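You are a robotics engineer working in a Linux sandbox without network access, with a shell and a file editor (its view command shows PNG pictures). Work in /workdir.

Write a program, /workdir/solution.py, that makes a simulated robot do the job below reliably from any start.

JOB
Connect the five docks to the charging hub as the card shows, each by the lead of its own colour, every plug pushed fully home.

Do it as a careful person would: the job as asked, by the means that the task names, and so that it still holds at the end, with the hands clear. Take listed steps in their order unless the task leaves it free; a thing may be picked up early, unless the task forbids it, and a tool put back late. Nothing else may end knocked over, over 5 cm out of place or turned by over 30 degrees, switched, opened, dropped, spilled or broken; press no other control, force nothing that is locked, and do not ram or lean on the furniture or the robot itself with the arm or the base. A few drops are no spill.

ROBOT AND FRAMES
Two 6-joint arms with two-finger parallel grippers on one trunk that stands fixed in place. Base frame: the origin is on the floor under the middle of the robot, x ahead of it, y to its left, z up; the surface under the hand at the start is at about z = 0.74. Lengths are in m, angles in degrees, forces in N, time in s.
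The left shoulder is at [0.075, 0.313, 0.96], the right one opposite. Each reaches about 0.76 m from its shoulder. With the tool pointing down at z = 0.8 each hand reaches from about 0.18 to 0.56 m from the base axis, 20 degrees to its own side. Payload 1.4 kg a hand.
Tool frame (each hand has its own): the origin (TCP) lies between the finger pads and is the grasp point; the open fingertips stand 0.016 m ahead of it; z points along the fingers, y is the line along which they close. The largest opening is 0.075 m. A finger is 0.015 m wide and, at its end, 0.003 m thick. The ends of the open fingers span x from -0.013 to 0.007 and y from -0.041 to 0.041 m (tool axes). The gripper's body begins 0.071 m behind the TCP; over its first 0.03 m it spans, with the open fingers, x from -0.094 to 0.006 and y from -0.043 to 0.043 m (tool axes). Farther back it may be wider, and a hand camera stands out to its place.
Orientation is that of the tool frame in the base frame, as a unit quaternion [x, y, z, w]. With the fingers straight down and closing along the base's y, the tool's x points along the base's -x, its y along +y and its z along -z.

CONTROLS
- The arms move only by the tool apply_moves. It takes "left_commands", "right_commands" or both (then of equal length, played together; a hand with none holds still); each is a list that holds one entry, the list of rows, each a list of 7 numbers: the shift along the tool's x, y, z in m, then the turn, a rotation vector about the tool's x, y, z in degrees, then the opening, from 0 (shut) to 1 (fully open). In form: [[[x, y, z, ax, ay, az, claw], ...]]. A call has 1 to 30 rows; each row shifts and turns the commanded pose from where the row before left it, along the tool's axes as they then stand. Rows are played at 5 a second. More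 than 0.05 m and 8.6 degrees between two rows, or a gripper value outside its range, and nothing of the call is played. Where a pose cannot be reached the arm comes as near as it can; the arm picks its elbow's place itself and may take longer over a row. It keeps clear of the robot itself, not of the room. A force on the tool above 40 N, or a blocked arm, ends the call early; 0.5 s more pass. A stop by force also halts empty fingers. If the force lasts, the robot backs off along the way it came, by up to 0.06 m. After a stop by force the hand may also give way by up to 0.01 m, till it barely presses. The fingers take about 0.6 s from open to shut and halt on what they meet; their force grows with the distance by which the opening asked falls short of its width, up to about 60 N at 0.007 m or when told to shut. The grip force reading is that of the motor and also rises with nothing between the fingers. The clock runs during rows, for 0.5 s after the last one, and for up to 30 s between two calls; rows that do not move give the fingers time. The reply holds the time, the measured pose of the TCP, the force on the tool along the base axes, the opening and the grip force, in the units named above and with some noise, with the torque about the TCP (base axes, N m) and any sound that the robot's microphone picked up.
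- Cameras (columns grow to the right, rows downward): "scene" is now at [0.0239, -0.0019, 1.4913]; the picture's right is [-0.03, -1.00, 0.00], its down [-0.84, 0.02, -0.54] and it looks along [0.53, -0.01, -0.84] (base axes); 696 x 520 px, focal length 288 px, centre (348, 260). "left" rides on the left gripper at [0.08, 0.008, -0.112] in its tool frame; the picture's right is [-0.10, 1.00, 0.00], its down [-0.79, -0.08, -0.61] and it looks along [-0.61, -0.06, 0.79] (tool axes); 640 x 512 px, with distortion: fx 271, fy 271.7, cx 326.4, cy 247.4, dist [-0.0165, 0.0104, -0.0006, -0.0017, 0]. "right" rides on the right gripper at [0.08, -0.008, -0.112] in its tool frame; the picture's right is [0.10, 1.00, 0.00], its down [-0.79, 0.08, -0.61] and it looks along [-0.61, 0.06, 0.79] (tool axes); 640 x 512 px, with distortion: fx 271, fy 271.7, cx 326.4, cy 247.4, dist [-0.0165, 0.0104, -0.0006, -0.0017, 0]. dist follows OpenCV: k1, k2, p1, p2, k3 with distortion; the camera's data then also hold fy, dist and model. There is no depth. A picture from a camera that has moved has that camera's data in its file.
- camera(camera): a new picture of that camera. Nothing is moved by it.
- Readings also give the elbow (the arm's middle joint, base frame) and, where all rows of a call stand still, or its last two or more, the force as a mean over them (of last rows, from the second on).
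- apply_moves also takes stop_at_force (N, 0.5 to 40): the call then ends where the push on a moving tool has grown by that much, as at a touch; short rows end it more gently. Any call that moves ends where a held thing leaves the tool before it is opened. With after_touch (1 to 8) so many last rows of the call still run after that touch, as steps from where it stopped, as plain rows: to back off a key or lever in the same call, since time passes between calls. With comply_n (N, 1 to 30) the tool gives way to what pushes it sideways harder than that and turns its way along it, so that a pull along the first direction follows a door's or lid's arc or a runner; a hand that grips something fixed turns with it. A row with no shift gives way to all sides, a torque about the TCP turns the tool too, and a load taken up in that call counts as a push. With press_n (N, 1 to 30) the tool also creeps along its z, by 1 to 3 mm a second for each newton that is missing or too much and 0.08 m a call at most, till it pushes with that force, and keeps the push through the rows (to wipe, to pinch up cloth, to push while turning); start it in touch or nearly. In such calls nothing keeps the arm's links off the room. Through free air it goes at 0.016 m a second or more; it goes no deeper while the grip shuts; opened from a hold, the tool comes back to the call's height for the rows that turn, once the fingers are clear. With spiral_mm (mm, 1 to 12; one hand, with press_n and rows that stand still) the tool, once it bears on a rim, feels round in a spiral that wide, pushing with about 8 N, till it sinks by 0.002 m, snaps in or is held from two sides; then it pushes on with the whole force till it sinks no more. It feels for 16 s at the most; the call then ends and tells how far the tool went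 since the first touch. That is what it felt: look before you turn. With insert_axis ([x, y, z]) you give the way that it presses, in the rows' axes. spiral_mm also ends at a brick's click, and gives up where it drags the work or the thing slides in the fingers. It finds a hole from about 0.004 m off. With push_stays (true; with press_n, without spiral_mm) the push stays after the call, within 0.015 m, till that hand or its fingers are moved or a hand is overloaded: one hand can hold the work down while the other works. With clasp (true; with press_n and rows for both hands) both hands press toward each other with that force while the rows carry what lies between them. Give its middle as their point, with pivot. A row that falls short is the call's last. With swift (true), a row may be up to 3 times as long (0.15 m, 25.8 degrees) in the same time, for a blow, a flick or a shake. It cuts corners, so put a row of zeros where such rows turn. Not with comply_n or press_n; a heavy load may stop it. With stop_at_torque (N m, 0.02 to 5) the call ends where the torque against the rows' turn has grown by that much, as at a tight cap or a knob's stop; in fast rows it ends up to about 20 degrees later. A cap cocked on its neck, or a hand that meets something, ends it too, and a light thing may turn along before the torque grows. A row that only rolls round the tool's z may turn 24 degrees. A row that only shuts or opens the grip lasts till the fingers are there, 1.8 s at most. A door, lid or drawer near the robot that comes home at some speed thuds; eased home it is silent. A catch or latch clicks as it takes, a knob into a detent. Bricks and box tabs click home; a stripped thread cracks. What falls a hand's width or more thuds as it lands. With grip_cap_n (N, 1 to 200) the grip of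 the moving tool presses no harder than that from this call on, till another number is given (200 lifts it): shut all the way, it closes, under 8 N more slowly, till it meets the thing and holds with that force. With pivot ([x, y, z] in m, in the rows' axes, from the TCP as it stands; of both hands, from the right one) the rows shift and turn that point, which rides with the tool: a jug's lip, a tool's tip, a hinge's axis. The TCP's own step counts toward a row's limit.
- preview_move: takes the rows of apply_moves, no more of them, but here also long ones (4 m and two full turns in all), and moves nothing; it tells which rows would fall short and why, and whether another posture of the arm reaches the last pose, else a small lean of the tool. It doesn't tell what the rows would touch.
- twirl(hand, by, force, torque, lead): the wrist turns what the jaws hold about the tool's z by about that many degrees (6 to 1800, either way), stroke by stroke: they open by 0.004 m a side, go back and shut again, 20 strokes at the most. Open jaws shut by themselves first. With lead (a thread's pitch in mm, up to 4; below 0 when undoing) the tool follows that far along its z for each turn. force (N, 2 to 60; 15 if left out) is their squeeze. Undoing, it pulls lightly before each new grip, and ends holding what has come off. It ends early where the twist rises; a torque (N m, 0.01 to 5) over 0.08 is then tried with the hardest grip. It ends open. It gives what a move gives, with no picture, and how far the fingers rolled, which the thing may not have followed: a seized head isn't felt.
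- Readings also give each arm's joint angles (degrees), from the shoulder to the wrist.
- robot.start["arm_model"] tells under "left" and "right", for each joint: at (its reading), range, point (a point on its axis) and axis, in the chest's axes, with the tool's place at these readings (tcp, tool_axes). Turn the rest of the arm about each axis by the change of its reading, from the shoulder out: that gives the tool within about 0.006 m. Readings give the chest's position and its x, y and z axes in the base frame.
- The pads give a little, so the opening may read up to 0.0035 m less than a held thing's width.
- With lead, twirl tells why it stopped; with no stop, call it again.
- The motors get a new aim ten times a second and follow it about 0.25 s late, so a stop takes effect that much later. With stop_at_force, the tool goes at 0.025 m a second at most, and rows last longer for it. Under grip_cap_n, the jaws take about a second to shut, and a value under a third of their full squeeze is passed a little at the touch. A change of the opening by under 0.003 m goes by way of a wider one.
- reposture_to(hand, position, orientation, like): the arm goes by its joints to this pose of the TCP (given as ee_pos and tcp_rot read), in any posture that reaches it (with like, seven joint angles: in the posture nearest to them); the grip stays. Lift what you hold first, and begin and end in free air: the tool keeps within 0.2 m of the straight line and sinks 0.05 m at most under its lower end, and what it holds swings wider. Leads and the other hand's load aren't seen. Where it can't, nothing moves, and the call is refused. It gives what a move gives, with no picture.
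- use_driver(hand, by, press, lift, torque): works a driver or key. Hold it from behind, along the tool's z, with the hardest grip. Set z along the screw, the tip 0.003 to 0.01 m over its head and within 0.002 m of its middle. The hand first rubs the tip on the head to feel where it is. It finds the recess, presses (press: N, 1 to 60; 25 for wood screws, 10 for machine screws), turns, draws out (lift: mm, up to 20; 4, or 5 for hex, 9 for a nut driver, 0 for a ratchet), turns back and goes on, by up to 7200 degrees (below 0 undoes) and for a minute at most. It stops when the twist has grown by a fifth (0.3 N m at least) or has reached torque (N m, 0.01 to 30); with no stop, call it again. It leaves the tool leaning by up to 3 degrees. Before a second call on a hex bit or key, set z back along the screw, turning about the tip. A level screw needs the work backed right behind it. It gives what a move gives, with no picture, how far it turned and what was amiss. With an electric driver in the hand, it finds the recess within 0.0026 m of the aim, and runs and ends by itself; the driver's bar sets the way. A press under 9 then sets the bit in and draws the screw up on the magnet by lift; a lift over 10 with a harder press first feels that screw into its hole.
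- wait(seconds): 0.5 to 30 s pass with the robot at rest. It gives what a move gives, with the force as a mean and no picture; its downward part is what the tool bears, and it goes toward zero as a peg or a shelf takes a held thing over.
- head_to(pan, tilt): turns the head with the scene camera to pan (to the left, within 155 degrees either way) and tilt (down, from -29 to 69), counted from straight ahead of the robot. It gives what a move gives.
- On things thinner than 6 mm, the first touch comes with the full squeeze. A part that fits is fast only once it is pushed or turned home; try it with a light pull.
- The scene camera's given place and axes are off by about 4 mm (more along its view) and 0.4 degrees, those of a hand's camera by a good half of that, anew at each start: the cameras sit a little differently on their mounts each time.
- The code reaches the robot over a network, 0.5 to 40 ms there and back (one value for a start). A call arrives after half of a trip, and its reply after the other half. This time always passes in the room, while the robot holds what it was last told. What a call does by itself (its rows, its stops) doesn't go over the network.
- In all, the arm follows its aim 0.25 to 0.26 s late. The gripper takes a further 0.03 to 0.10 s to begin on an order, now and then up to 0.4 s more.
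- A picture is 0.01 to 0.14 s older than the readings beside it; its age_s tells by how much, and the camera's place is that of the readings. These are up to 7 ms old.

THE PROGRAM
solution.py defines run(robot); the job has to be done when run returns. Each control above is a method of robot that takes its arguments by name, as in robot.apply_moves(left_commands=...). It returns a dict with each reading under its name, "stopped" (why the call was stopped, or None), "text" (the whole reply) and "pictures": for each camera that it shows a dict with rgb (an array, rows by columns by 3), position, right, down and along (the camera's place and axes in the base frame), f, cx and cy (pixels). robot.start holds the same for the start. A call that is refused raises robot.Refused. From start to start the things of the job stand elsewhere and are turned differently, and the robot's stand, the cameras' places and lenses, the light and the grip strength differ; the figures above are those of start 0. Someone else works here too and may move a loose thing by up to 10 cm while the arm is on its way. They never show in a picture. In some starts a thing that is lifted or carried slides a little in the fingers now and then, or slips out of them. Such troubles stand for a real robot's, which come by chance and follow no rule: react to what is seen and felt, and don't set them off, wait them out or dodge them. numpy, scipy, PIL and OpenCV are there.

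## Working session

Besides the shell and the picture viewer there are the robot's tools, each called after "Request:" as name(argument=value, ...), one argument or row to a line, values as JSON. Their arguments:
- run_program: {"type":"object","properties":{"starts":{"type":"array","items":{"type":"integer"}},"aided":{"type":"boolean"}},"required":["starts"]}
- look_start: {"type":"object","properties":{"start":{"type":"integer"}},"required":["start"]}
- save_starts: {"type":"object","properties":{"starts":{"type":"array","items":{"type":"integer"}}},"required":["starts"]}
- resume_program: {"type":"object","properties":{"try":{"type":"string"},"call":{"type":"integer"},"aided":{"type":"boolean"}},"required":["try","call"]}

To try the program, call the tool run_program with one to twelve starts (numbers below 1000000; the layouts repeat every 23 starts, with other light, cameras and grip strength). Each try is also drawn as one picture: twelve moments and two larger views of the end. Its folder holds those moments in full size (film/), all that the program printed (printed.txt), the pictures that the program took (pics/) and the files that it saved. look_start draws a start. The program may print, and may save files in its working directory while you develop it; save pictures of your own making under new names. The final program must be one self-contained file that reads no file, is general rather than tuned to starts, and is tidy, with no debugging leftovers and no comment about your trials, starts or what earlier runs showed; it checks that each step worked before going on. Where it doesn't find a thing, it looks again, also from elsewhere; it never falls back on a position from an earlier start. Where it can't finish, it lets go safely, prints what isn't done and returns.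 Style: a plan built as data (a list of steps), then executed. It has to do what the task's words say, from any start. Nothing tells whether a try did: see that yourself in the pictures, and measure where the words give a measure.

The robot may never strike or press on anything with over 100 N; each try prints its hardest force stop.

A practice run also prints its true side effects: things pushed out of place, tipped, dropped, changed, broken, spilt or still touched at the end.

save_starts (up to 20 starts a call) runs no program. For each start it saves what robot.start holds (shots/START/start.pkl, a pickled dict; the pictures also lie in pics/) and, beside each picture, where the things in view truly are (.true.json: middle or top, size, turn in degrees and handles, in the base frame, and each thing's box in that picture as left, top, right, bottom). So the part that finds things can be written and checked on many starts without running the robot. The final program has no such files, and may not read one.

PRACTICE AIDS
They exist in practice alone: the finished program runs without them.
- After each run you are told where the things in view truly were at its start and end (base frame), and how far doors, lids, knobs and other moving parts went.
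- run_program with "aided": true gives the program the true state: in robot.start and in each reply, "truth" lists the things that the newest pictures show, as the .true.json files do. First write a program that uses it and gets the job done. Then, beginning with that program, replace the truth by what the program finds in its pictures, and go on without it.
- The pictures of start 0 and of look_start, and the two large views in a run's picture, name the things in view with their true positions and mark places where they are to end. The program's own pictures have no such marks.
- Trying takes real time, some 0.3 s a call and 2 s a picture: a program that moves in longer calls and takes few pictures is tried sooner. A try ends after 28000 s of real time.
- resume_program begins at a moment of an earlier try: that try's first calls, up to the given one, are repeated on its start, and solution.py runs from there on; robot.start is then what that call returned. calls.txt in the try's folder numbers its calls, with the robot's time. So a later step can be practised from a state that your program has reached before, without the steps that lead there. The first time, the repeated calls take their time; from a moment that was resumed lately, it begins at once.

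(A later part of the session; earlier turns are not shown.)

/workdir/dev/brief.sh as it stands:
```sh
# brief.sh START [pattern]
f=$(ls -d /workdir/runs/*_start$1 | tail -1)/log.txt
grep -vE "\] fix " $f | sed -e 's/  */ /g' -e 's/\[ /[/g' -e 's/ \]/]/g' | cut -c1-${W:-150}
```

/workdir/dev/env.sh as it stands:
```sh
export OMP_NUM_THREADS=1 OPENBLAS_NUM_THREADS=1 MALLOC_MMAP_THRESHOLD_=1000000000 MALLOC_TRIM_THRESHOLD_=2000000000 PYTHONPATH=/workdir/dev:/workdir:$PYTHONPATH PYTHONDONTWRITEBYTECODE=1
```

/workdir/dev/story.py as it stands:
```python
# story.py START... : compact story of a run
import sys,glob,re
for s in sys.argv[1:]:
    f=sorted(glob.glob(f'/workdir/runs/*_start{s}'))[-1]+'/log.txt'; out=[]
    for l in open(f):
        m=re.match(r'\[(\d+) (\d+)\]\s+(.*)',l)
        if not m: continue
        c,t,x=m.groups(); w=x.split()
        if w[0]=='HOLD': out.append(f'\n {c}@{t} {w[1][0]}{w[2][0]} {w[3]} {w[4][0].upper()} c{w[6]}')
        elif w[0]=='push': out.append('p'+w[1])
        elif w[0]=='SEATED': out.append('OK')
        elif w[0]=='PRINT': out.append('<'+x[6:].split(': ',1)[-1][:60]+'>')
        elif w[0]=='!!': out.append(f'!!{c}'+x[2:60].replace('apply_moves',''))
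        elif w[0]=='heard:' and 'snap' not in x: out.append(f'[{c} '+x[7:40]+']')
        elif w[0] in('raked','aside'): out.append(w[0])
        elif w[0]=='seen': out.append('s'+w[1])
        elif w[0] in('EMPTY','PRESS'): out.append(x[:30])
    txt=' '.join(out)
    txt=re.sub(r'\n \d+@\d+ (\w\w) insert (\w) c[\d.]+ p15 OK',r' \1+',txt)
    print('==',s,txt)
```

Request:
run_program(
  starts=[150,151,152,153,154,155,156,157,158,159,160,186],
)

```text
start 150: the program ran to its end; ended at 415 s after 222 calls; force stops 0; side effects: none; picture: runs/015_start150/film.png
truly, at the start (base frame, m): blue charging lead middle [0.505, 0.371, 0.743]; blue hub plug middle [0.454, 0.272, 0.746], turned 174.0 degrees; blue dock plug middle [0.538, 0.265, 0.746], turned 176.0 degrees; red charging lead middle [0.552, 0.376, 0.742]; red hub plug middle [0.5, 0.277, 0.746], turned 174.0 degrees; red dock plug middle [0.583, 0.27, 0.746], turned 174.0 degrees; yellow charging lead middle [0.361, 0.286, 0.742]; yellow hub plug middle [0.345, 0.175, 0.746], turned -166.0 degrees; yellow dock plug middle [0.427, 0.195, 0.746], turned -166.0 degrees; green charging lead middle [0.377, -0.509, 0.742]; green hub plug middle [0.372, -0.397, 0.746], turned -20.0 degrees; green dock plug middle [0.451, -0.425, 0.746], turned -20.0 degrees; orange charging lead middle [0.587, -0.533, 0.742]; orange hub plug middle [0.553, -0.426, 0.746], turned -4.0 degrees; orange dock plug middle [0.636, -0.433, 0.746], turned -4.0 degrees; cordless flashlight middle [0.559, -0.262, 0.854], turned -90.0 degrees
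truly, at the end (base frame, m): blue charging lead middle [0.365, 0.058, 0.75]; blue hub plug middle [0.47, -0.088, 0.77], turned -91.0 degrees; blue dock plug middle [0.469, 0.182, 0.77], turned -90.0 degrees; red charging lead middle [0.367, 0.052, 0.751]; red hub plug middle [0.47, -0.056, 0.77], turned -90.0 degrees; red dock plug middle [0.469, 0.102, 0.77], turned -90.0 degrees; yellow charging lead middle [0.366, -0.069, 0.748]; yellow hub plug middle [0.47, -0.152, 0.77], turned -90.0 degrees; yellow dock plug middle [0.471, 0.022, 0.77], turned -89.0 degrees; green charging lead middle [0.372, -0.25, 0.749]; green hub plug middle [0.47, -0.184, 0.77], turned -89.0 degrees; green dock plug middle [0.471, -0.342, 0.77], turned -91.0 degrees; orange charging lead middle [0.37, -0.226, 0.75]; orange hub plug middle [0.47, -0.12, 0.77], turned -88.0 degrees; orange dock plug middle [0.469, -0.262, 0.77], turned -89.0 degrees; cordless wine opener middle [0.559, -0.342, 0.875], turned -90.0 degrees
Not connected: nothing

start 151: the program ran to its end; ended at 1501 s after 720 calls; force stops 0; side effects: red charge lead is still touched; picture: runs/015_start151/film.png
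truly, at the start (base frame, m): blue charging lead middle [0.426, 0.315, 0.744]; blue hub plug middle [0.367, 0.195, 0.746], turned -169.0 degrees; blue dock plug middle [0.45, 0.213, 0.746], turned -169.0 degrees; red charging lead middle [0.687, 0.376, 0.742]; yellow charging lead middle [0.403, 0.42, 0.742]; yellow hub plug middle [0.332, 0.333, 0.746], turned 163.0 degrees; yellow dock plug middle [0.412, 0.308, 0.746], turned 163.0 degrees; green charging lead middle [0.365, -0.436, 0.742]; green hub plug middle [0.343, -0.326, 0.746], turned -11.0 degrees; green dock plug middle [0.425, -0.341, 0.746], turned -11.0 degrees; orange charging lead middle [0.542, -0.48, 0.742]; orange hub plug middle [0.508, -0.373, 0.746], turned -4.0 degrees; orange dock plug middle [0.592, -0.381, 0.746], turned -4.0 degrees; cordless flashlight middle [0.559, -0.212, 0.854], turned -90.0 degrees; cordless pepper mill middle [0.559, 0.152, 0.862], turned -90.0 degrees; cordless milk whisk middle [0.559, 0.072, 0.872], turned -90.0 degrees
truly, at the end (base frame, m): blue charging lead middle [0.372, 0.148, 0.749]; blue hub plug middle [0.47, -0.038, 0.77], turned -92.0 degrees; blue dock plug middle [0.469, 0.232, 0.77], turned -90.0 degrees; red charging lead middle [0.371, 0.105, 0.75]; red hub plug middle [0.47, -0.006, 0.77], turned -92.0 degrees; red dock plug middle [0.466, 0.152, 0.769], turned -89.0 degrees; yellow charging lead middle [0.295, 0.051, 0.6]; yellow dock plug middle [0.468, 0.071, 0.77], turned 92.0 degrees; green charging lead middle [0.372, -0.212, 0.749]; orange charging lead middle [0.372, -0.177, 0.75]; cordless milk whisk middle [0.559, 0.072, 0.872], turned -90.0 degrees; cordless pepper mill middle [0.559, 0.152, 0.862], turned -90.0 degrees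; cordless salt mill middle [0.559, 0.232, 0.862], turned -90.0 degrees; cordless flashlight middle [0.559, -0.212, 0.854], turned -90.0 degrees; cordless wine opener middle [0.559, -0.292, 0.875], turned -90.0 degrees
CAPPED

start 152: the program ran to its end; ended at 482 s after 263 calls; force stops 0; side effects: none; picture: runs/015_start152/film.png
truly, at the start (base frame, m): blue charging lead middle [0.41, 0.296, 0.745]; blue hub plug middle [0.321, 0.194, 0.746], turned -174.0 degrees; blue dock plug middle [0.404, 0.205, 0.746], turned -174.0 degrees; red charging lead middle [0.689, 0.395, 0.742]; red hub plug middle [0.644, 0.292, 0.746], turned 178.0 degrees; red dock plug middle [0.728, 0.291, 0.746], turned 178.0 degrees; yellow charging lead middle [0.331, 0.365, 0.742]; yellow hub plug middle [0.338, 0.253, 0.746], turned -155.0 degrees; yellow dock plug middle [0.414, 0.288, 0.746], turned -155.0 degrees; green charging lead middle [0.348, -0.44, 0.742]; green hub plug middle [0.323, -0.331, 0.746], turned -9.0 degrees; green dock plug middle [0.406, -0.344, 0.746], turned -9.0 degrees; orange charging lead middle [0.633, -0.478, 0.742]; orange hub plug middle [0.606, -0.368, 0.746], turned -8.0 degrees; cordless pepper mill middle [0.559, 0.152, 0.862], turned -90.0 degrees; cordless salt mill middle [0.559, 0.232, 0.862], turned -90.0 degrees
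truly, at the end (base frame, m): blue charging lead middle [0.407, 0.182, 0.75]; blue hub plug middle [0.47, -0.037, 0.77], turned -93.0 degrees; blue dock plug middle [0.469, 0.232, 0.77], turned -89.0 degrees; red charging lead middle [0.368, 0.111, 0.75]; red hub plug middle [0.47, -0.006, 0.77], turned -91.0 degrees; red dock plug middle [0.469, 0.152, 0.77], turned -90.0 degrees; yellow charging lead middle [0.364, -0.012, 0.748]; yellow hub plug middle [0.47, -0.102, 0.77], turned -90.0 degrees; yellow dock plug middle [0.471, 0.072, 0.77], turned -90.0 degrees; green charging lead middle [0.37, -0.209, 0.749]; green hub plug middle [0.47, -0.134, 0.77], turned -89.0 degrees; green dock plug middle [0.471, -0.292, 0.77], turned -90.0 degrees; orange charging lead middle [0.369, -0.181, 0.75]; orange hub plug middle [0.47, -0.07, 0.77], turned -89.0 degrees; orange dock plug middle [0.469, -0.212, 0.77], turned -90.0 degrees; cordless wine opener middle [0.559, -0.292, 0.875], turned -90.0 degrees
Not connected: nothing

start 153: the program ran to its end; ended at 574 s after 296 calls; force stops 0; side effects: none; picture: runs/015_start153/film.png
truly, at the start (base frame, m): blue charging lead middle [0.489, 0.489, 0.742]; blue hub plug middle [0.44, 0.388, 0.746], turned 176.0 degrees; blue dock plug middle [0.524, 0.384, 0.746], turned 176.0 degrees; red charging lead middle [0.694, 0.453, 0.742]; red hub plug middle [0.635, 0.357, 0.746], turned 170.0 degrees; red dock plug middle [0.718, 0.344, 0.746], turned 170.0 degrees; yellow charging lead middle [0.375, 0.373, 0.742]; yellow hub plug middle [0.314, 0.28, 0.746], turned 169.0 degrees; yellow dock plug middle [0.396, 0.263, 0.746], turned 169.0 degrees; green charging lead middle [0.335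, -0.349, 0.742]; green hub plug middle [0.361, -0.239, 0.746], turned -35.0 degrees; green dock plug middle [0.43, -0.287, 0.746], turned -35.0 degrees; orange charging lead middle [0.662, -0.44, 0.742]; cordless flashlight middle [0.559, -0.162, 0.854], turned -90.0 degrees; cordless wine opener middle [0.559, -0.242, 0.875], turned -90.0 degrees; cordless milk whisk middle [0.559, 0.122, 0.872], turned -90.0 degrees
truly, at the end (base frame, m): blue charging lead middle [0.368, 0.157, 0.75]; blue hub plug middle [0.47, 0.012, 0.77], turned -92.0 degrees; blue dock plug middle [0.469, 0.282, 0.77], turned -88.0 degrees; red charging lead middle [0.366, 0.146, 0.751]; red hub plug middle [0.47, 0.044, 0.77], turned -90.0 degrees; red dock plug middle [0.469, 0.202, 0.77], turned -90.0 degrees; yellow charging lead middle [0.364, 0.034, 0.748]; yellow hub plug middle [0.47, -0.052, 0.77], turned -91.0 degrees; yellow dock plug middle [0.471, 0.122, 0.77], turned -90.0 degrees; green charging lead middle [0.372, -0.147, 0.749]; green hub plug middle [0.47, -0.084, 0.77], turned -89.0 degrees; green dock plug middle [0.471, -0.242, 0.77], turned -90.0 degrees; orange charging lead middle [0.369, -0.115, 0.751]; orange hub plug middle [0.47, -0.02, 0.77], turned -89.0 degrees; orange dock plug middle [0.469, -0.162, 0.77], turned -90.0 degrees; cordless salt mill middle [0.559, 0.282, 0.862], turned -90.0 degrees
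Not connected: nothing

start 154: the program ran to its end; ended at 439 s after 234 calls; force stops 0; side effects: none; picture: runs/015_start154/film.png
truly, at the start (base frame, m): blue charging lead middle [0.487, 0.455, 0.742]; blue hub plug middle [0.435, 0.356, 0.746], turned 175.0 degrees; blue dock plug middle [0.519, 0.349, 0.746], turned 175.0 degrees; red charging lead middle [0.623, 0.446, 0.742]; red hub plug middle [0.598, 0.336, 0.746], turned -171.0 degrees; yellow charging lead middle [0.398, 0.279, 0.742]; yellow hub plug middle [0.329, 0.19, 0.746], turned 165.0 degrees; yellow dock plug middle [0.41, 0.167, 0.746], turned 165.0 degrees; green charging lead middle [0.331, -0.432, 0.742]; green hub plug middle [0.337, -0.32, 0.746], turned -25.0 degrees; green dock plug middle [0.414, -0.355, 0.746], turned -25.0 degrees; orange charging lead middle [0.567, -0.481, 0.742]; orange hub plug middle [0.53, -0.374, 0.746], turned -3.0 degrees; orange dock plug middle [0.614, -0.38, 0.746], turned -3.0 degrees; cordless pepper mill middle [0.559, 0.152, 0.862], turned -90.0 degrees; cordless flashlight middle [0.559, -0.212, 0.854], turned -90.0 degrees
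truly, at the end (base frame, m): blue charging lead middle [0.37, 0.091, 0.752]; blue hub plug middle [0.47, -0.038, 0.77], turned -91.0 degrees; blue dock plug middle [0.469, 0.232, 0.77], turned -88.0 degrees; red charging lead middle [0.368, 0.119, 0.753]; red hub plug middle [0.47, -0.006, 0.77], turned -91.0 degrees; red dock plug middle [0.469, 0.152, 0.77], turned -90.0 degrees; yellow charging lead middle [0.364, -0.016, 0.748]; yellow hub plug middle [0.47, -0.102, 0.77], turned -90.0 degrees; yellow dock plug middle [0.471, 0.072, 0.77], turned -90.0 degrees; green charging lead middle [0.37, -0.209, 0.749]; green hub plug middle [0.47, -0.134, 0.77], turned -90.0 degrees; green dock plug middle [0.471, -0.292, 0.77], turned -90.0 degrees; orange charging lead middle [0.37, -0.173, 0.75]; orange hub plug middle [0.47, -0.07, 0.77], turned -90.0 degrees; orange dock plug middle [0.469, -0.212, 0.77], turned -90.0 degrees; cordless wine opener middle [0.559, -0.292, 0.875], turned -90.0 degrees
Not connected: nothing

start 155: the program ran to its end; ended at 1500 s after 766 calls; force stops 1, the hardest at 40 N; side effects: none; picture: runs/015_start155/film.png
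truly, at the start (base frame, m): blue charging lead middle [0.415, 0.256, 0.743]; blue hub plug middle [0.324, 0.169, 0.746], turned 174.0 degrees; blue dock plug middle [0.407, 0.162, 0.746], turned 174.0 degrees; red charging lead middle [0.675, 0.321, 0.742]; red hub plug middle [0.587, 0.251, 0.746], turned 150.0 degrees; yellow charging lead middle [0.374, 0.364, 0.742]; yellow hub plug middle [0.312, 0.271, 0.746], turned 169.0 degrees; yellow dock plug middle [0.395, 0.254, 0.746], turned 169.0 degrees; green charging lead middle [0.444, -0.578, 0.742]; green hub plug middle [0.409, -0.471, 0.746], turned -3.0 degrees; green dock plug middle [0.492, -0.476, 0.746], turned -3.0 degrees; orange charging lead middle [0.56, -0.531, 0.743]; orange hub plug middle [0.513, -0.418, 0.746], turned -13.0 degrees; orange dock plug middle [0.594, -0.438, 0.746], turned -13.0 degrees; cordless flashlight middle [0.559, -0.262, 0.854], turned -90.0 degrees; cordless wine opener middle [0.559, -0.342, 0.875], turned -90.0 degrees
truly, at the end (base frame, m): blue charging lead middle [0.377, 0.118, 0.749]; blue hub plug middle [0.47, -0.087, 0.77], turned -93.0 degrees; blue dock plug middle [0.469, 0.182, 0.77], turned -90.0 degrees; red charging lead middle [0.376, 0.037, 0.753]; red hub plug middle [0.47, -0.056, 0.77], turned -89.0 degrees; red dock plug middle [0.469, 0.102, 0.77], turned -91.0 degrees; yellow charging lead middle [0.292, 0.024, 0.589]; yellow dock plug middle [0.468, 0.022, 0.769], turned 90.0 degrees; green charging lead middle [0.375, -0.244, 0.748]; green hub plug middle [0.47, -0.183, 0.769], turned -93.0 degrees; green dock plug middle [0.471, -0.342, 0.77], turned -91.0 degrees; orange charging lead middle [0.373, -0.227, 0.751]; orange hub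 plug middle [0.47, -0.12, 0.77], turned -90.0 degrees; orange dock plug middle [0.469, -0.262, 0.77], turned -90.0 degrees; cordless wine opener middle [0.559, -0.342, 0.875], turned -90.0 degrees; cordless flashlight middle [0.559, -0.262, 0.854], turned -90.0 degrees
CAPPED

start 156: the program ran to its end; ended at 529 s after 269 calls; force stops 0; side effects: none; picture: runs/015_start156/film.png
truly, at the start (base frame, m): blue charging lead middle [0.502, 0.327, 0.742]; blue hub plug middle [0.447, 0.229, 0.746], turned 172.0 degrees; blue dock plug middle [0.53, 0.219, 0.746], turned 172.0 degrees; red charging lead middle [0.654, 0.33, 0.742]; red hub plug middle [0.615, 0.225, 0.746], turned -179.0 degrees; red dock plug middle [0.699, 0.229, 0.746], turned -179.0 degrees; yellow charging lead middle [0.406, 0.172, 0.743]; yellow hub plug middle [0.366, 0.091, 0.746], turned 149.0 degrees; yellow dock plug middle [0.438, 0.047, 0.746], turned 149.0 degrees; green charging lead middle [0.421, -0.561, 0.742]; green hub plug middle [0.4, -0.45, 0.746], turned -11.0 degrees; green dock plug middle [0.482, -0.467, 0.746], turned -11.0 degrees; orange charging lead middle [0.612, -0.618, 0.742]; orange hub plug middle [0.544, -0.528, 0.746], turned 15.0 degrees; orange dock plug middle [0.626, -0.507, 0.746], turned 15.0 degrees; cordless flashlight middle [0.559, -0.312, 0.854], turned -90.0 degrees
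truly, at the end (base frame, m): blue charging lead middle [0.379, -0.022, 0.75]; blue hub plug middle [0.47, -0.138, 0.77], turned -91.0 degrees; blue dock plug middle [0.469, 0.132, 0.77], turned -89.0 degrees; red charging lead middle [0.373, 0.016, 0.749]; red hub plug middle [0.47, -0.106, 0.77], turned -90.0 degrees; red dock plug middle [0.469, 0.052, 0.77], turned -90.0 degrees; yellow charging lead middle [0.373, -0.151, 0.749]; yellow hub plug middle [0.47, -0.202, 0.77], turned -91.0 degrees; yellow dock plug middle [0.471, -0.028, 0.77], turned -90.0 degrees; green charging lead middle [0.368, -0.314, 0.748]; green hub plug middle [0.47, -0.234, 0.77], turned -89.0 degrees; green dock plug middle [0.471, -0.392, 0.77], turned -90.0 degrees; orange charging lead middle [0.368, -0.258, 0.75]; orange hub plug middle [0.47, -0.17, 0.77], turned -88.0 degrees; orange dock plug middle [0.469, -0.312, 0.77], turned -90.0 degrees; cordless wine opener middle [0.559, -0.392, 0.875], turned -90.0 degrees
Not connected: nothing

start 157: the program ran to its end; ended at 488 s after 250 calls; force stops 0; side effects: none; picture: runs/015_start157/film.png
truly, at the start (base frame, m): blue charging lead middle [0.505, 0.463, 0.742]; blue hub plug middle [0.439, 0.372, 0.746], turned 166.0 degrees; blue dock plug middle [0.521, 0.353, 0.746], turned 166.0 degrees; red charging lead middle [0.699, 0.424, 0.742]; red hub plug middle [0.619, 0.346, 0.746], turned 157.0 degrees; red dock plug middle [0.696, 0.313, 0.746], turned 157.0 degrees; yellow charging lead middle [0.374, 0.408, 0.744]; yellow hub plug middle [0.385, 0.338, 0.746], turned 163.0 degrees; yellow dock plug middle [0.466, 0.313, 0.746], turned 163.0 degrees; green charging lead middle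 [0.35, -0.448, 0.742]; green hub plug middle [0.371, -0.337, 0.746], turned -33.0 degrees; green dock plug middle [0.442, -0.383, 0.746], turned -33.0 degrees; orange charging lead middle [0.559, -0.518, 0.742]; orange hub plug middle [0.545, -0.406, 0.746], turned -15.0 degrees; orange dock plug middle [0.626, -0.429, 0.746], turned -15.0 degrees; cordless pepper mill middle [0.559, 0.152, 0.862], turned -90.0 degrees
truly, at the end (base frame, m): blue charging lead middle [0.38, 0.086, 0.75]; blue hub plug middle [0.47, -0.038, 0.77], turned -92.0 degrees; blue dock plug middle [0.469, 0.232, 0.77], turned -90.0 degrees; red charging lead middle [0.371, 0.111, 0.749]; red hub plug middle [0.47, -0.006, 0.77], turned -91.0 degrees; red dock plug middle [0.469, 0.152, 0.77], turned -92.0 degrees; yellow charging lead middle [0.385, -0.059, 0.75]; yellow hub plug middle [0.47, -0.102, 0.77], turned -90.0 degrees; yellow dock plug middle [0.471, 0.072, 0.77], turned -90.0 degrees; green charging lead middle [0.371, -0.207, 0.749]; green hub plug middle [0.47, -0.134, 0.77], turned -90.0 degrees; green dock plug middle [0.471, -0.292, 0.77], turned -90.0 degrees; orange charging lead middle [0.37, -0.172, 0.749]; orange hub plug middle [0.47, -0.07, 0.77], turned -88.0 degrees; orange dock plug middle [0.469, -0.212, 0.77], turned -90.0 degrees; cordless wine opener middle [0.559, -0.292, 0.875], turned -90.0 degrees
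Not connected: nothing

start 158: the program ran to its end; ended at 535 s after 287 calls; force stops 0; side effects: none; picture: runs/015_start158/film.png
truly, at the start (base frame, m): blue charging lead middle [0.471, 0.548, 0.742]; blue hub plug middle [0.434, 0.442, 0.746], turned -177.0 degrees; blue dock plug middle [0.518, 0.447, 0.746], turned -177.0 degrees; red charging lead middle [0.616, 0.55, 0.742]; red hub plug middle [0.567, 0.449, 0.746], turned 176.0 degrees; red dock plug middle [0.651, 0.445, 0.746], turned 176.0 degrees; yellow charging lead middle [0.371, 0.438, 0.742]; yellow hub plug middle [0.331, 0.336, 0.746], turned 177.0 degrees; yellow dock plug middle [0.415, 0.332, 0.746], turned 177.0 degrees; green charging lead middle [0.316, -0.353, 0.742]; green hub plug middle [0.327, -0.241, 0.746], turned -28.0 degrees; green dock plug middle [0.401, -0.28, 0.746], turned -28.0 degrees; orange charging lead middle [0.715, -0.259, 0.742]; orange hub plug middle [0.643, -0.173, 0.746], turned 18.0 degrees; orange dock plug middle [0.724, -0.148, 0.746], turned 18.0 degrees; cordless flashlight middle [0.559, -0.112, 0.854], turned -90.0 degrees
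truly, at the end (base frame, m): blue charging lead middle [0.383, 0.198, 0.751]; blue hub plug middle [0.47, 0.062, 0.77], turned -91.0 degrees; blue dock plug middle [0.469, 0.332, 0.77], turned -89.0 degrees; red charging lead middle [0.372, 0.214, 0.75]; red hub plug middle [0.47, 0.094, 0.77], turned -92.0 degrees; red dock plug middle [0.469, 0.252, 0.77], turned -90.0 degrees; yellow charging lead middle [0.365, 0.077, 0.748]; yellow hub plug middle [0.47, -0.002, 0.77], turned -91.0 degrees; yellow dock plug middle [0.471, 0.172, 0.77], turned -90.0 degrees; green charging lead middle [0.365, -0.114, 0.749]; green hub plug middle [0.47, -0.034, 0.77], turned -89.0 degrees; green dock plug middle [0.471, -0.192, 0.77], turned -90.0 degrees; orange charging lead middle [0.368, -0.069, 0.75]; orange hub plug middle [0.47, 0.029, 0.77], turned -88.0 degrees; orange dock plug middle [0.469, -0.112, 0.77], turned -89.0 degrees; cordless salt mill middle [0.559, 0.332, 0.862], turned -90.0 degrees
Not connected: nothing

start 159: the program ran to its end; ended at 619 s after 300 calls; force stops 0; side effects: none; picture: runs/015_start159/film.png
truly, at the start (base frame, m): blue charging lead middle [0.499, 0.463, 0.742]; blue hub plug middle [0.45, 0.362, 0.746], turned 176.0 degrees; blue dock plug middle [0.534, 0.357, 0.746], turned 176.0 degrees; red charging lead middle [0.652, 0.465, 0.742]; red hub plug middle [0.588, 0.373, 0.746], turned 167.0 degrees; red dock plug middle [0.67, 0.356, 0.746], turned 167.0 degrees; yellow charging lead middle [0.391, 0.389, 0.744]; yellow hub plug middle [0.391, 0.32, 0.746], turned 152.0 degrees; yellow dock plug middle [0.465, 0.28, 0.746], turned 152.0 degrees; green charging lead middle [0.421, -0.405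, 0.742]; green hub plug middle [0.343, -0.324, 0.746], turned 22.0 degrees; green dock plug middle [0.421, -0.292, 0.746], turned 22.0 degrees; orange charging lead middle [0.626, -0.476, 0.742]; orange hub plug middle [0.57, -0.379, 0.746], turned 8.0 degrees; cordless flashlight middle [0.559, -0.212, 0.854], turned -90.0 degrees; cordless wine opener middle [0.559, -0.292, 0.875], turned -90.0 degrees
truly, at the end (base frame, m): blue charging lead middle [0.373, 0.115, 0.748]; blue hub plug middle [0.47, -0.038, 0.77], turned -90.0 degrees; blue dock plug middle [0.469, 0.232, 0.77], turned -90.0 degrees; red charging lead middle [0.38, 0.076, 0.753]; red hub plug middle [0.47, -0.006, 0.77], turned -90.0 degrees; red dock plug middle [0.469, 0.152, 0.77], turned -90.0 degrees; yellow charging lead middle [0.352, 0.013, 0.755]; yellow hub plug middle [0.47, -0.102, 0.77], turned -90.0 degrees; yellow dock plug middle [0.471, 0.072, 0.77], turned -90.0 degrees; green charging lead middle [0.369, -0.206, 0.749]; green hub plug middle [0.47, -0.134, 0.77], turned -88.0 degrees; green dock plug middle [0.47, -0.292, 0.769], turned -90.0 degrees; orange charging lead middle [0.37, -0.178, 0.751]; orange hub plug middle [0.47, -0.071, 0.77], turned -89.0 degrees; orange dock plug middle [0.469, -0.212, 0.77], turned -90.0 degrees; cordless wine opener middle [0.559, -0.292, 0.875], turned -90.0 degrees
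Not connected: nothing

start 160: the program ran to its end; ended at 533 s after 289 calls; force stops 0; side effects: none; picture: runs/015_start160/film.png
truly, at the start (base frame, m): blue charging lead middle [0.488, 0.536, 0.742]; blue hub plug middle [0.431, 0.439, 0.746], turned 171.0 degrees; blue dock plug middle [0.514, 0.428, 0.746], turned 171.0 degrees; red charging lead middle [0.716, 0.413, 0.742]; red hub plug middle [0.687, 0.304, 0.746], turned -173.0 degrees; red dock plug middle [0.77, 0.316, 0.746], turned -173.0 degrees; yellow charging lead middle [0.365, 0.387, 0.742]; yellow hub plug middle [0.316, 0.293, 0.746], turned 167.0 degrees; yellow dock plug middle [0.397, 0.274, 0.746], turned 167.0 degrees; green charging lead middle [0.421, -0.295, 0.743]; green hub plug middle [0.337, -0.174, 0.746], turned 14.0 degrees; green dock plug middle [0.419, -0.153, 0.746], turned 14.0 degrees; orange charging lead middle [0.491, -0.382, 0.742]; orange hub plug middle [0.461, -0.274, 0.746], turned -6.0 degrees; orange dock plug middle [0.545, -0.285, 0.746], turned -6.0 degrees; cordless pepper mill middle [0.559, 0.252, 0.862], turned -90.0 degrees
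truly, at the end (base frame, m): blue charging lead middle [0.379, 0.19, 0.749]; blue hub plug middle [0.47, 0.062, 0.77], turned -90.0 degrees; blue dock plug middle [0.469, 0.332, 0.77], turned -89.0 degrees; red charging lead middle [0.365, 0.196, 0.75]; red hub plug middle [0.47, 0.094, 0.77], turned -90.0 degrees; red dock plug middle [0.469, 0.252, 0.77], turned -89.0 degrees; yellow charging lead middle [0.366, 0.069, 0.748]; yellow hub plug middle [0.47, -0.002, 0.77], turned -91.0 degrees; yellow dock plug middle [0.471, 0.172, 0.77], turned -90.0 degrees; green charging lead middle [0.338, -0.152, 0.748]; green hub plug middle [0.47, -0.035, 0.77], turned -88.0 degrees; green dock plug middle [0.471, -0.192, 0.77], turned -90.0 degrees; orange charging lead middle [0.367, -0.059, 0.75]; orange hub plug middle [0.47, 0.03, 0.77], turned -89.0 degrees; orange dock plug middle [0.469, -0.112, 0.77], turned -90.0 degrees; cordless salt mill middle [0.559, 0.332, 0.862], turned -90.0 degrees
Not connected: nothing

start 186: the program ran to its end; ended at 576 s after 294 calls; force stops 0; side effects: none; picture: runs/015_start186/film.png
truly, at the start (base frame, m): blue charging lead middle [0.551, 0.352, 0.742]; blue hub plug middle [0.506, 0.249, 0.746], turned 178.0 degrees; blue dock plug middle [0.59, 0.248, 0.746], turned 178.0 degrees; red charging lead middle [0.754, 0.26, 0.742]; red hub plug middle [0.704, 0.159, 0.746], turned 176.0 degrees; yellow charging lead middle [0.415, 0.387, 0.742]; yellow hub plug middle [0.385, 0.279, 0.746], turned -174.0 degrees; yellow dock plug middle [0.468, 0.289, 0.746], turned -174.0 degrees; green charging lead middle [0.461, -0.502, 0.742]; green hub plug middle [0.385, -0.419, 0.746], turned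 20.0 degrees; green dock plug middle [0.464, -0.39, 0.746], turned 20.0 degrees; orange charging lead middle [0.662, -0.578, 0.742]; orange hub plug middle [0.583, -0.498, 0.746], turned 23.0 degrees; orange dock plug middle [0.661, -0.467, 0.746], turned 23.0 degrees; cordless milk whisk middle [0.609, 0.022, 0.872], turned -90.0 degrees; cordless wine opener middle [0.609, -0.342, 0.875], turned -90.0 degrees
truly, at the end (base frame, m): blue charging lead middle [0.436, 0.041, 0.749]; blue hub plug middle [0.52, -0.088, 0.77], turned -90.0 degrees; blue dock plug middle [0.519, 0.181, 0.77], turned -89.0 degrees; red charging lead middle [0.416, 0.05, 0.751]; red hub plug middle [0.52, -0.056, 0.77], turned -91.0 degrees; red dock plug middle [0.519, 0.102, 0.77], turned -91.0 degrees; yellow charging lead middle [0.417, -0.071, 0.748]; yellow hub plug middle [0.52, -0.152, 0.77], turned -90.0 degrees; yellow dock plug middle [0.521, 0.022, 0.77], turned -90.0 degrees; green charging lead middle [0.419, -0.254, 0.749]; green hub plug middle [0.52, -0.184, 0.77], turned -90.0 degrees; green dock plug middle [0.521, -0.342, 0.77], turned -90.0 degrees; orange charging lead middle [0.42, -0.226, 0.751]; orange hub plug middle [0.519, -0.121, 0.771], turned -87.0 degrees; orange dock plug middle [0.519, -0.262, 0.77], turned -90.0 degrees; cordless wine opener middle [0.609, -0.342, 0.875], turned -90.0 degrees
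Not connected: nothing
```

```bash
cd /workdir; . dev/env.sh; python dev/story.py 150 151 152 153 154 155 156 157 158 159 160 186 | cut -c1-420; python dev/pp.py 015
```

```text
== 150 s4 s3 s1 s0  yh+ s0  yd+  bh+ s1  bd+ 
 98@186 rh insert L c0.8 <the fingers missed it> s0  rh+ s1  rd+  gh+ s3  gd+  oh+ s4  od+ <nothing>
== 151 s4 s3 s1 s0  bh+ s0  bd+ s0 s2 s1 s5 s3 s4 
 69@144 yh rake L c5.0 [72 pop] raked EMPTY ('blue', 'dock') s0 s1 s2 s5 s3 s4 
 99@219 yh rake L c6.3 raked s0 s1 s2 s5 s3 s4 
 119@276 yh rake L c5.5 raked s0 s1 s2 s5 s3 s4 
 141@331 yh rake L c6.8 raked s0 s0 s1 s2 s5 s3 s4 
 165@393 yh rake L c6.4 raked s0 s2 s1 s5 s3 s4 
 185@446 yh rake L c5.5 raked s0 s1 s2 s5 s3 s4 <no grip on it was found> 
 207@500 yd insert L c1.2 p15 p15 OK 
 234@546 rh rake L c3.7 raked s1 s0 
 245@572 rh shift L c3.2  rh+ s1  rd+  gh+ s3 
 315@706 gd insert R c0.3 p15 p19 OK 
 335@740 oh insert R c0.2 p15 p15 OK s4  od+ s0  bd+ s0 s1 s2 s5 s3 s4 
 427@903 yh rake R c4.3 raked s5 s2 s3 s0 s4 s1 
 450@950 yh rake L c4.9 raked s2 s0 s5 s1 s3 s4 
 471@994 yh rake R c4.6 raked s5 s2 s3 s4 s0 s1 
 493@1039 yh rake R c4.4 raked s5 s2 s3 s4 s0 s1 
 519@1092 yh rake R c4.8 raked s5 s2 s3 s4 s0 s1 
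 542@1138 yh rake L c5.3 raked s2 s5 s0 s1 s3 s4 
 563@1180 yh rake R c4.7 raked s5 s2 s3 s4 s0 s1 
 593@1236 yh rake R c5.4 raked s5 s2 s3 s4 s0 s1 
 618@1292 yh rake L c6.4 raked s2 s5 s0 s1 s3 s4 
 641@1339 yh rake R c5.4 raked s5 s2 s3 s4 s0 s1 
 671@1401 yh rake R c6.9 raked s5 s2 s3 s0 s4 s1 
 698@1456 yh rake L c6.5 raked s2 s0 s5 s1 s3 s4 
 719@1497 yh rake R c4.6 <CAPPED>
== 152 s4 s3 s1 s0  bh+ s0 
 44@91 bd insert L c3.7 p15 p15 <it sits badly in the fingers> aside  bd+  yh+ s0  yd+ 
 127@233 rh insert L c2.8 <it sits badly in the fingers> aside  rh+ s1  rd+  gh+ s3  gd+  oh+ s4  od+ <nothing>
== 153 s4 s3 s1 s0  yh+ s0  yd+  bh+ s1  bd+ 
 87@176 rh rake L c3.7 raked s1 s0 
 99@201 rh shift L c3.2 
 110@225 rh insert L c0.1 p15 p15 OK s1 
 135@269 rd insert L c1.9 <it sits badly in the fingers> aside 
 148@291 rd insert L c1.4 p15 p19 p22 p15 p19 p22 p15 OK  gh+ s3 
 201@393 gd insert R c0.4 p15 p19 p22 p15 p19 p22 p15 p19 OK 
 237@472 oh insert R c2.2 p15 p15 p15 OK s4  od+ <nothing>
== 154 s4 s3 s1 s0 
 21@50 yh insert L c0.0 p15 p19 p22 p15 OK s2  yd+  bh+ s1  bd+  rh+ s1  rd+  gh+ s3 
 170@322 gd insert R c0.3 p15 p19 OK  oh+ s4  od+ <nothing>
== 155 s4 s3 s1 s0  bh+ s0  bd+ s0 s2 s1 s5 s3 s4 
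 72@150 yh rake L c5.5 !!74  stopped in row 4 (left hand): the force on th raked s0 s1 s2 s5 s3 s4 
 100@236 yh rake L c5.5 raked s0 s1 s2 s5 s3 s4 
 120@292 yh rake L c4.3 raked s0 s1 s2 s5 s3 s4 
 140@347 yh rake L c4.7 raked s0 s1 s2 s5 s3 s4 <no grip on it was found> s0 s1 s2 s5 s3 s4 <no grip on it was found> s0 s1 s2 s5 s3 s4 <no grip on it was found>  yd+  rh+ s1  rd+ 
 256@597 gh insert R c1.4 p15 p15 OK s4 
 293@653 gd insert R c0.3 p15 p15 p19 OK 
 325@704 oh insert R c0.3 p15 p15 OK s4 
 358@757 od insert R c0.4 <it sits badly in the fingers> aside 
 376@783 od insert R c1.0 p15 p15 OK s0 s1 s2 s5 s3 s4 
 433@870 yh rake R c4.2 raked s2 s5 s0 s3 s4 s1 
 462@923 yh rake L c4.3 raked s2 s0 s5 s1 s3 s4 
 486@972 yh rake L c4.7 raked s2 s0 s5 s1 s3 s4 
 507@1012 yh rake R c4.3 raked s5 s2 s3 s0 s4 s1 
 538@1070 yh rake L c6.2 raked s2 s0 s1 s5 s3 s4 
 559@1114 yh rake R c5.6 raked s2 s5 s0 s3 s1 s4 
 588@1171 yh rake R c5.1 raked s2 s5 s0 s3 s1 s4 
 621@1232 yh rake R c5.9 raked s2 s5 s0 s3 s1 s4 
 653@1293 yh rake R c5.5 raked s2 s5 s0 s3 s1 s4 
 684@1352 yh rake L c4.1 raked s2 s0 s5 s1 s3 s4 
 714@1405 yh rake L c4.5 raked s2 s0 s5 s1 s3 s4 
 739@1450 yh rake R c5.7 raked s2 s5 s0 s3 s1 <CAPPED>
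== 156 s4 s3 s1 s0 
 21@52 yh shift L c3.0  yh+ s2  yd+  bh+ s1 
 94@196 bd insert L c2.5 <it sits badly in the fingers> aside  bd+  rh+ s1  rd+ 
 163@323 gh insert R c0.7 p15 p15 OK s3 s4 
 188@369 gd insert R c0.4 p15 p19 OK 
 206@403 oh rake R c3.9 raked s3 
 214@425 oh shift R c3.5  oh+ s4  od+ <nothing>
== 157 s4 s3 s1 s0  yh+ s0 s1 s2  yd+ 
 61@135 bh insert L c1.4 <it is not seen in the fingers> aside  bh+ s1  bd+ 
 110@221 rh rake L c3.7 raked s1 s0 
 121@245 rh shift L c3.2  rh+ s1  rd+  gh+ s3  gd+  oh+ s4  od+ <nothing>
== 158 s4 s3 s1 s0  yh+ s0  yd+  bh+ s1  bd+  rh+ s1  rd+ 
 146@271 gh insert R c0.1 p15 p15 OK s3  gd+ 
 192@348 oh rake R c5.5 raked s4 s3 
 202@375 oh shift R c3.1 
 215@403 oh insert R c1.7 p15 p15 p15 OK s4 
 248@460 od rake R c5.6 raked s3 s4  od+ <nothing>
== 159 s4 s3 s1 s0  bh+ s1  bd+  rh+ s1  rd+ s0 s2 s1 s5 s3 s4 
 112@223 yh rake L c4.5 raked s0 s1 s2 s5 s3 s4 s0 s2 s1 s5 s3 s4 
 154@336 yh insert L c2.6 <the fingers missed it> s0 s2 s1 s5 s3 s4  yh+ s0 s1 s2  yd+  gh+ s3  gd+ 
 254@535 oh insert R c1.9 p15 p15 OK s4  od+ <nothing>
== 160 s4 s3 s1 s0  yh+ s2  yd+ 
 57@122 bh insert L c1.7 <it is not seen in the fingers> aside 
 68@138 bh insert L c0.2 <it is not seen in the fingers> aside  bh+ s1  bd+ 
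 113@216 rh rake L c5.1 raked s0  rh+ s1 
 146@281 rd rake L c5.3 raked s0 s1  rd+  gh+ s3  gd+ 
 216@412 oh insert R c0.8 p15 p15 p15 p15 p15 OK s4  od+ <nothing>
== 186 s4 s3 s1 s0 
 21@50 yh shift L c3.0  yh+ s0  yd+ 
 66@142 bh insert L c0.5 p15 p19 OK s1 s0 
 93@196 bd rake L c5.1 raked s0 s1  bd+ 
 122@249 rh rake L c5.1 raked s0 
 135@276 rh insert L c0.5 p15 p15 p15 OK s1 
 170@335 rd rake L c5.5 raked s0 s1  rd+  gh+ s3  gd+ 
 232@454 oh shift R c3.4 
 244@483 oh insert R c0.7 p15 p15 p19 p22 OK s4  od+ <nothing>
151 224 yd L 30 (1.7,-0.3>-1.3,-4.7 x-4) (2.2,2.7>-0.1,0.1 x8) OK
151 355 oh R 25 (-0.5,1.5>0.6,0.5 x1) (0.7,2.4>0.1,1.6 x8) OK
152 55 bd L 30 (-0.6,1.1>0.2,-5.2 x-8) (-0.2,2.4>0.2,-3.0 x-2) FAIL
153 123 rh L 25 (0.0,1.2>3.2,-3.6 x3) (0.2,2.8>-0.8,0.2 x10) OK
153 163 rd L 30 (0.2,0.5>1.6,0.1 x2) (0.3,2.0>0.5,-0.9 x2) (-0.4,0.6>1.3,-0.3 x8) OK
153 214 gd R 30 (0.4,1.5>-0.3,-1.3 x12) (1.3,2.3>-0.2,-0.5 x10) (0.5,0.1>0.8,-1.9 x13) OK
153 251 oh R 25 (0.5,1.5>-0.3,0.7 x0) (0.1,2.6>0.0,1.4 x0) (-0.3,-0.1>0.5,0.6 x7) OK
154 34 yh L 25 (2.0,0.7>1.6,-3.2 x-0) (1.4,2.7>-0.5,1.3 x8) OK
155 275 gh R 25 (-2.1,-0.5>-2.1,-2.4 x1) (-0.6,3.1>1.5,3.1 x8) OK
155 312 gd R 30 (0.3,0.5>1.0,1.0 x2) (-0.4,1.0>0.2,1.0 x11) OK
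155 344 oh R 30 (-2.3,-0.4>-2.2,-4.4 x-1) (0.4,3.4>2.0,2.2 x7) OK
155 399 od R 30 (-1.0,1.3>-1.8,-3.8 x-1) (-0.3,3.2>1.1,2.6 x4) OK
156 174 gh R 25 (0.3,0.1>-2.0,-1.6 x1) (1.0,2.6>0.9,1.5 x9) OK
158 159 gh R 25 (-0.2,1.4>2.4,0.1 x0) (1.1,1.9>0.7,1.3 x9) OK
158 230 oh R 25 (0.4,0.5>2.8,1.1 x0) (-0.4,2.4>1.3,0.2 x-0) (-0.6,-0.2>0.0,0.7 x8) OK
159 266 oh R 30 (0.0,0.4>2.2,-0.5 x-0) (0.0,1.6>-0.3,1.3 x8) OK
160 227 oh R 25 (0.4,0.7>0.8,1.5 x-1) (0.3,1.7>2.8,1.4 x-1) (-0.1,0.4>0.6,1.0 x-1) (0.8,0.2>1.9,1.4 x-1) (-1.3,0.7>-0.1,1.4 x7) OK
186 150 rh L 25 (0.5,0.2>-1.3,0.7 x1) (1.2,1.3>-0.5,0.1 x0) (1.3,-0.3>0.0,1.6 x9) OK
186 256 oh R 25 (0.8,0.8>-0.7,-3.1 x-1) (0.8,2.6>0.0,2.2 x7) OK
('bd', 'L') 13 first 13 seated y,z [-0.3 -0. ] [0.6 0.6]
('bh', 'L') 12 first 12 seated y,z [-0.1  0.6] [0.3 1.1]
('gd', 'R') 12 first 10 seated y,z [ 0.8 -0.4] [0.5 0.7]
('gh', 'R') 12 first 9 seated y,z [0.7 1.1] [0.7 0.7]
('od', 'R') 12 first 11 seated y,z [0.4 0.5] [0.8 0.7]
('oh', 'R') 12 first 5 seated y,z [0.4 1. ] [0.6 0.7]
('rd', 'L') 12 first 11 seated y,z [0.1 0.2] [0.7 0.4]
('rh', 'L') 12 first 10 seated y,z [0.1 0.8] [0.6 0.5]
('yd', 'L') 12 first 11 seated y,z [-0.6  0.1] [0.4 0.4]
('yh', 'L') 8 first 7 seated y,z [-0.1  1.2] [0.5 0.5]
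('yh', 'R') 2 first 2 seated y,z [1.2 0.1] [0.6 0.5]
```

```bash
cd /workdir; . dev/env.sh; for s in 151 155 159; do W=260 sh dev/brief.sh $s | grep -E "seen|HOLD|heard: [^s]" | head -9; done; python dev/show.py 1 3 - 151:19 151:40 151:58 155:19 155:41 155:60
```

```text
[9 19] seen 4 oh96(28,-307,z6,a85) od94(111,-314,z6,a85)
[11 23] seen 3 oh96(28,-307,z6,a85) od94(111,-314,z6,a85) gh92(-138,-260,z6,a80) gd91(-56,-275,z6,a80)
[17 37] seen 1 rh90(128,370,z5,a-113) rd87(203,339,z6,a-111) oh96(28,-307,z6,a85) od94(111,-314,z6,a85) gh92(-138,-260,z6,a80) gd91(-56,-275,z6,a80)
[19 42] seen 0 bh93(-113,270,z6,a-80) bd91(-31,286,z6,a-79) rh90(128,370,z5,a-113) rd87(203,339,z6,a-111) yh89(-147,408,z5,a-108) yd88(-67,383,z6,a-107) oh96(28,-307,z6,a85) od94(111,-314,z6,a85) gh92(-138,-260,z6,a80) gd91(-56,-275,z6,a80)
[21 51] HOLD blue hub insert left cost 0.0 [-0.1153 0.2826 0.0185] tilt 25 heading -79 None
[36 77] seen 0 bd80(-32,250,z6,a-21) rh90(128,370,z5,a-113) rd87(203,339,z6,a-111) ydS77(-90,239,z7,a-45) oh96(28,-307,z6,a85) od94(111,-314,z6,a85) gh92(-138,-260,z6,a80) gd91(-56,-275,z6,a80)
[38 82] HOLD blue dock insert left cost 0.3 [-0.0442 0.2543 0.0184] tilt 30 heading -21 None
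[55 107] seen 0 rh90(128,370,z5,a-113) rd87(203,339,z6,a-111) ydS80(-92,237,z7,a-48) oh96(28,-307,z6,a85) od94(111,-314,z6,a85) gh92(-138,-260,z6,a80) gd91(-56,-275,z6,a80)
[57 110] seen 2 rh90(128,370,z5,a-113) rd87(203,339,z6,a-111) ydS88(-92,238,z7,a-46) oh96(28,-307,z6,a85) od94(111,-314,z6,a85) gh92(-138,-260,z6,a80) gd91(-56,-275,z6,a80)
[9 17] seen 4 od90(102,-335,z5,a77) oh89(22,-316,z5,a76) gd85(3,-373,z5,a87)
[11 24] seen 3 od90(102,-335,z5,a77) oh89(22,-316,z5,a76) gh93(-72,-356,z6,a87) gd86(12,-361,z6,a86)
[17 38] seen 1 rh93(108,375,z6,a-119) rd85(178,334,z5,a-117) od90(102,-335,z5,a77) oh89(22,-316,z5,a76) gh93(-72,-356,z6,a87) gd86(12,-361,z6,a86)
[19 42] seen 0 bd94(-72,285,z6,a-96) bh86(-156,294,z6,a-96) rh93(108,375,z6,a-119) rd85(178,334,z5,a-117) yd94(-84,379,z6,a-101) yh89(-167,395,z6,a-101) od90(102,-335,z5,a77) oh89(22,-316,z5,a76) gh93(-72,-356,z6,a87) gd86(12,-361,z6,a86)
[21 49] HOLD blue hub insert left cost 0.0 [-0.1534 0.307 0.0185] tilt 25 heading -96 None
[40 79] seen 0 bd81(-60,220,z6,a-47) rh93(108,375,z6,a-119) rd85(178,334,z5,a-117) ydS86(-103,185,z7,a-47) od90(102,-335,z5,a77) oh89(22,-316,z5,a76) gh93(-72,-356,z6,a87) gd86(12,-361,z6,a86)
[42 85] HOLD blue dock insert left cost 0.8 [-0.0693 0.2303 0.0184] tilt 30 heading -47 None
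[58 109] seen 0 rh93(108,375,z6,a-119) rd85(178,334,z5,a-117) ydS86(-103,185,z7,a-47) od90(102,-335,z5,a77) oh89(22,-316,z5,a76) gh93(-72,-356,z6,a87) gd86(12,-361,z6,a86)
[60 113] seen 2 rh93(109,377,z6,a-121) rd85(178,334,z5,a-117) ydS88(-103,185,z7,a-46) od90(102,-335,z5,a77) oh89(22,-316,z5,a76) gh93(-72,-356,z6,a87) gd86(12,-361,z6,a86)
[9 17] seen 4 od73(172,-301,z6,a96)
[11 20] seen 3 od73(172,-301,z6,a96) gd92(-58,-226,z6,a111) gh91(-135,-258,z6,a112)
[17 34] seen 1 bd90(53,429,z5,a-94) rh92(108,446,z5,a-102) rd90(188,428,z5,a-102) od73(172,-301,z6,a96) gd92(-58,-226,z6,a111) gh91(-135,-258,z6,a112)
[19 39] seen 0 bd90(53,431,z6,a-94) bh74(-31,437,z6,a-92) rh92(108,449,z5,a-102) rd90(188,428,z5,a-102) od73(172,-301,z6,a96) gd92(-58,-226,z6,a111) gh91(-135,-258,z6,a112)
[21 46] HOLD blue hub insert left cost 1.5 [-0.0312 0.4487 0.0185] tilt 25 heading -83 None
[40 79] seen 1 bd87(54,419,z6,a-8) rh93(108,447,z5,a-102) rd90(188,428,z5,a-103) od73(172,-301,z6,a96) gd92(-58,-226,z6,a111) gh91(-135,-258,z6,a112)
[42 84] HOLD blue dock insert left cost 0.3 [0.0413 0.4216 0.0184] tilt 30 heading -7 None
[59 116] HOLD red hub insert left cost 2.3 [0.1069 0.4594 0.0185] tilt 25 heading -73 None
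[77 150] seen 1 rd79(163,422,z6,a10) od73(172,-301,z6,a96) gd92(-58,-226,z6,a111) gh91(-135,-258,z6,a112)
```

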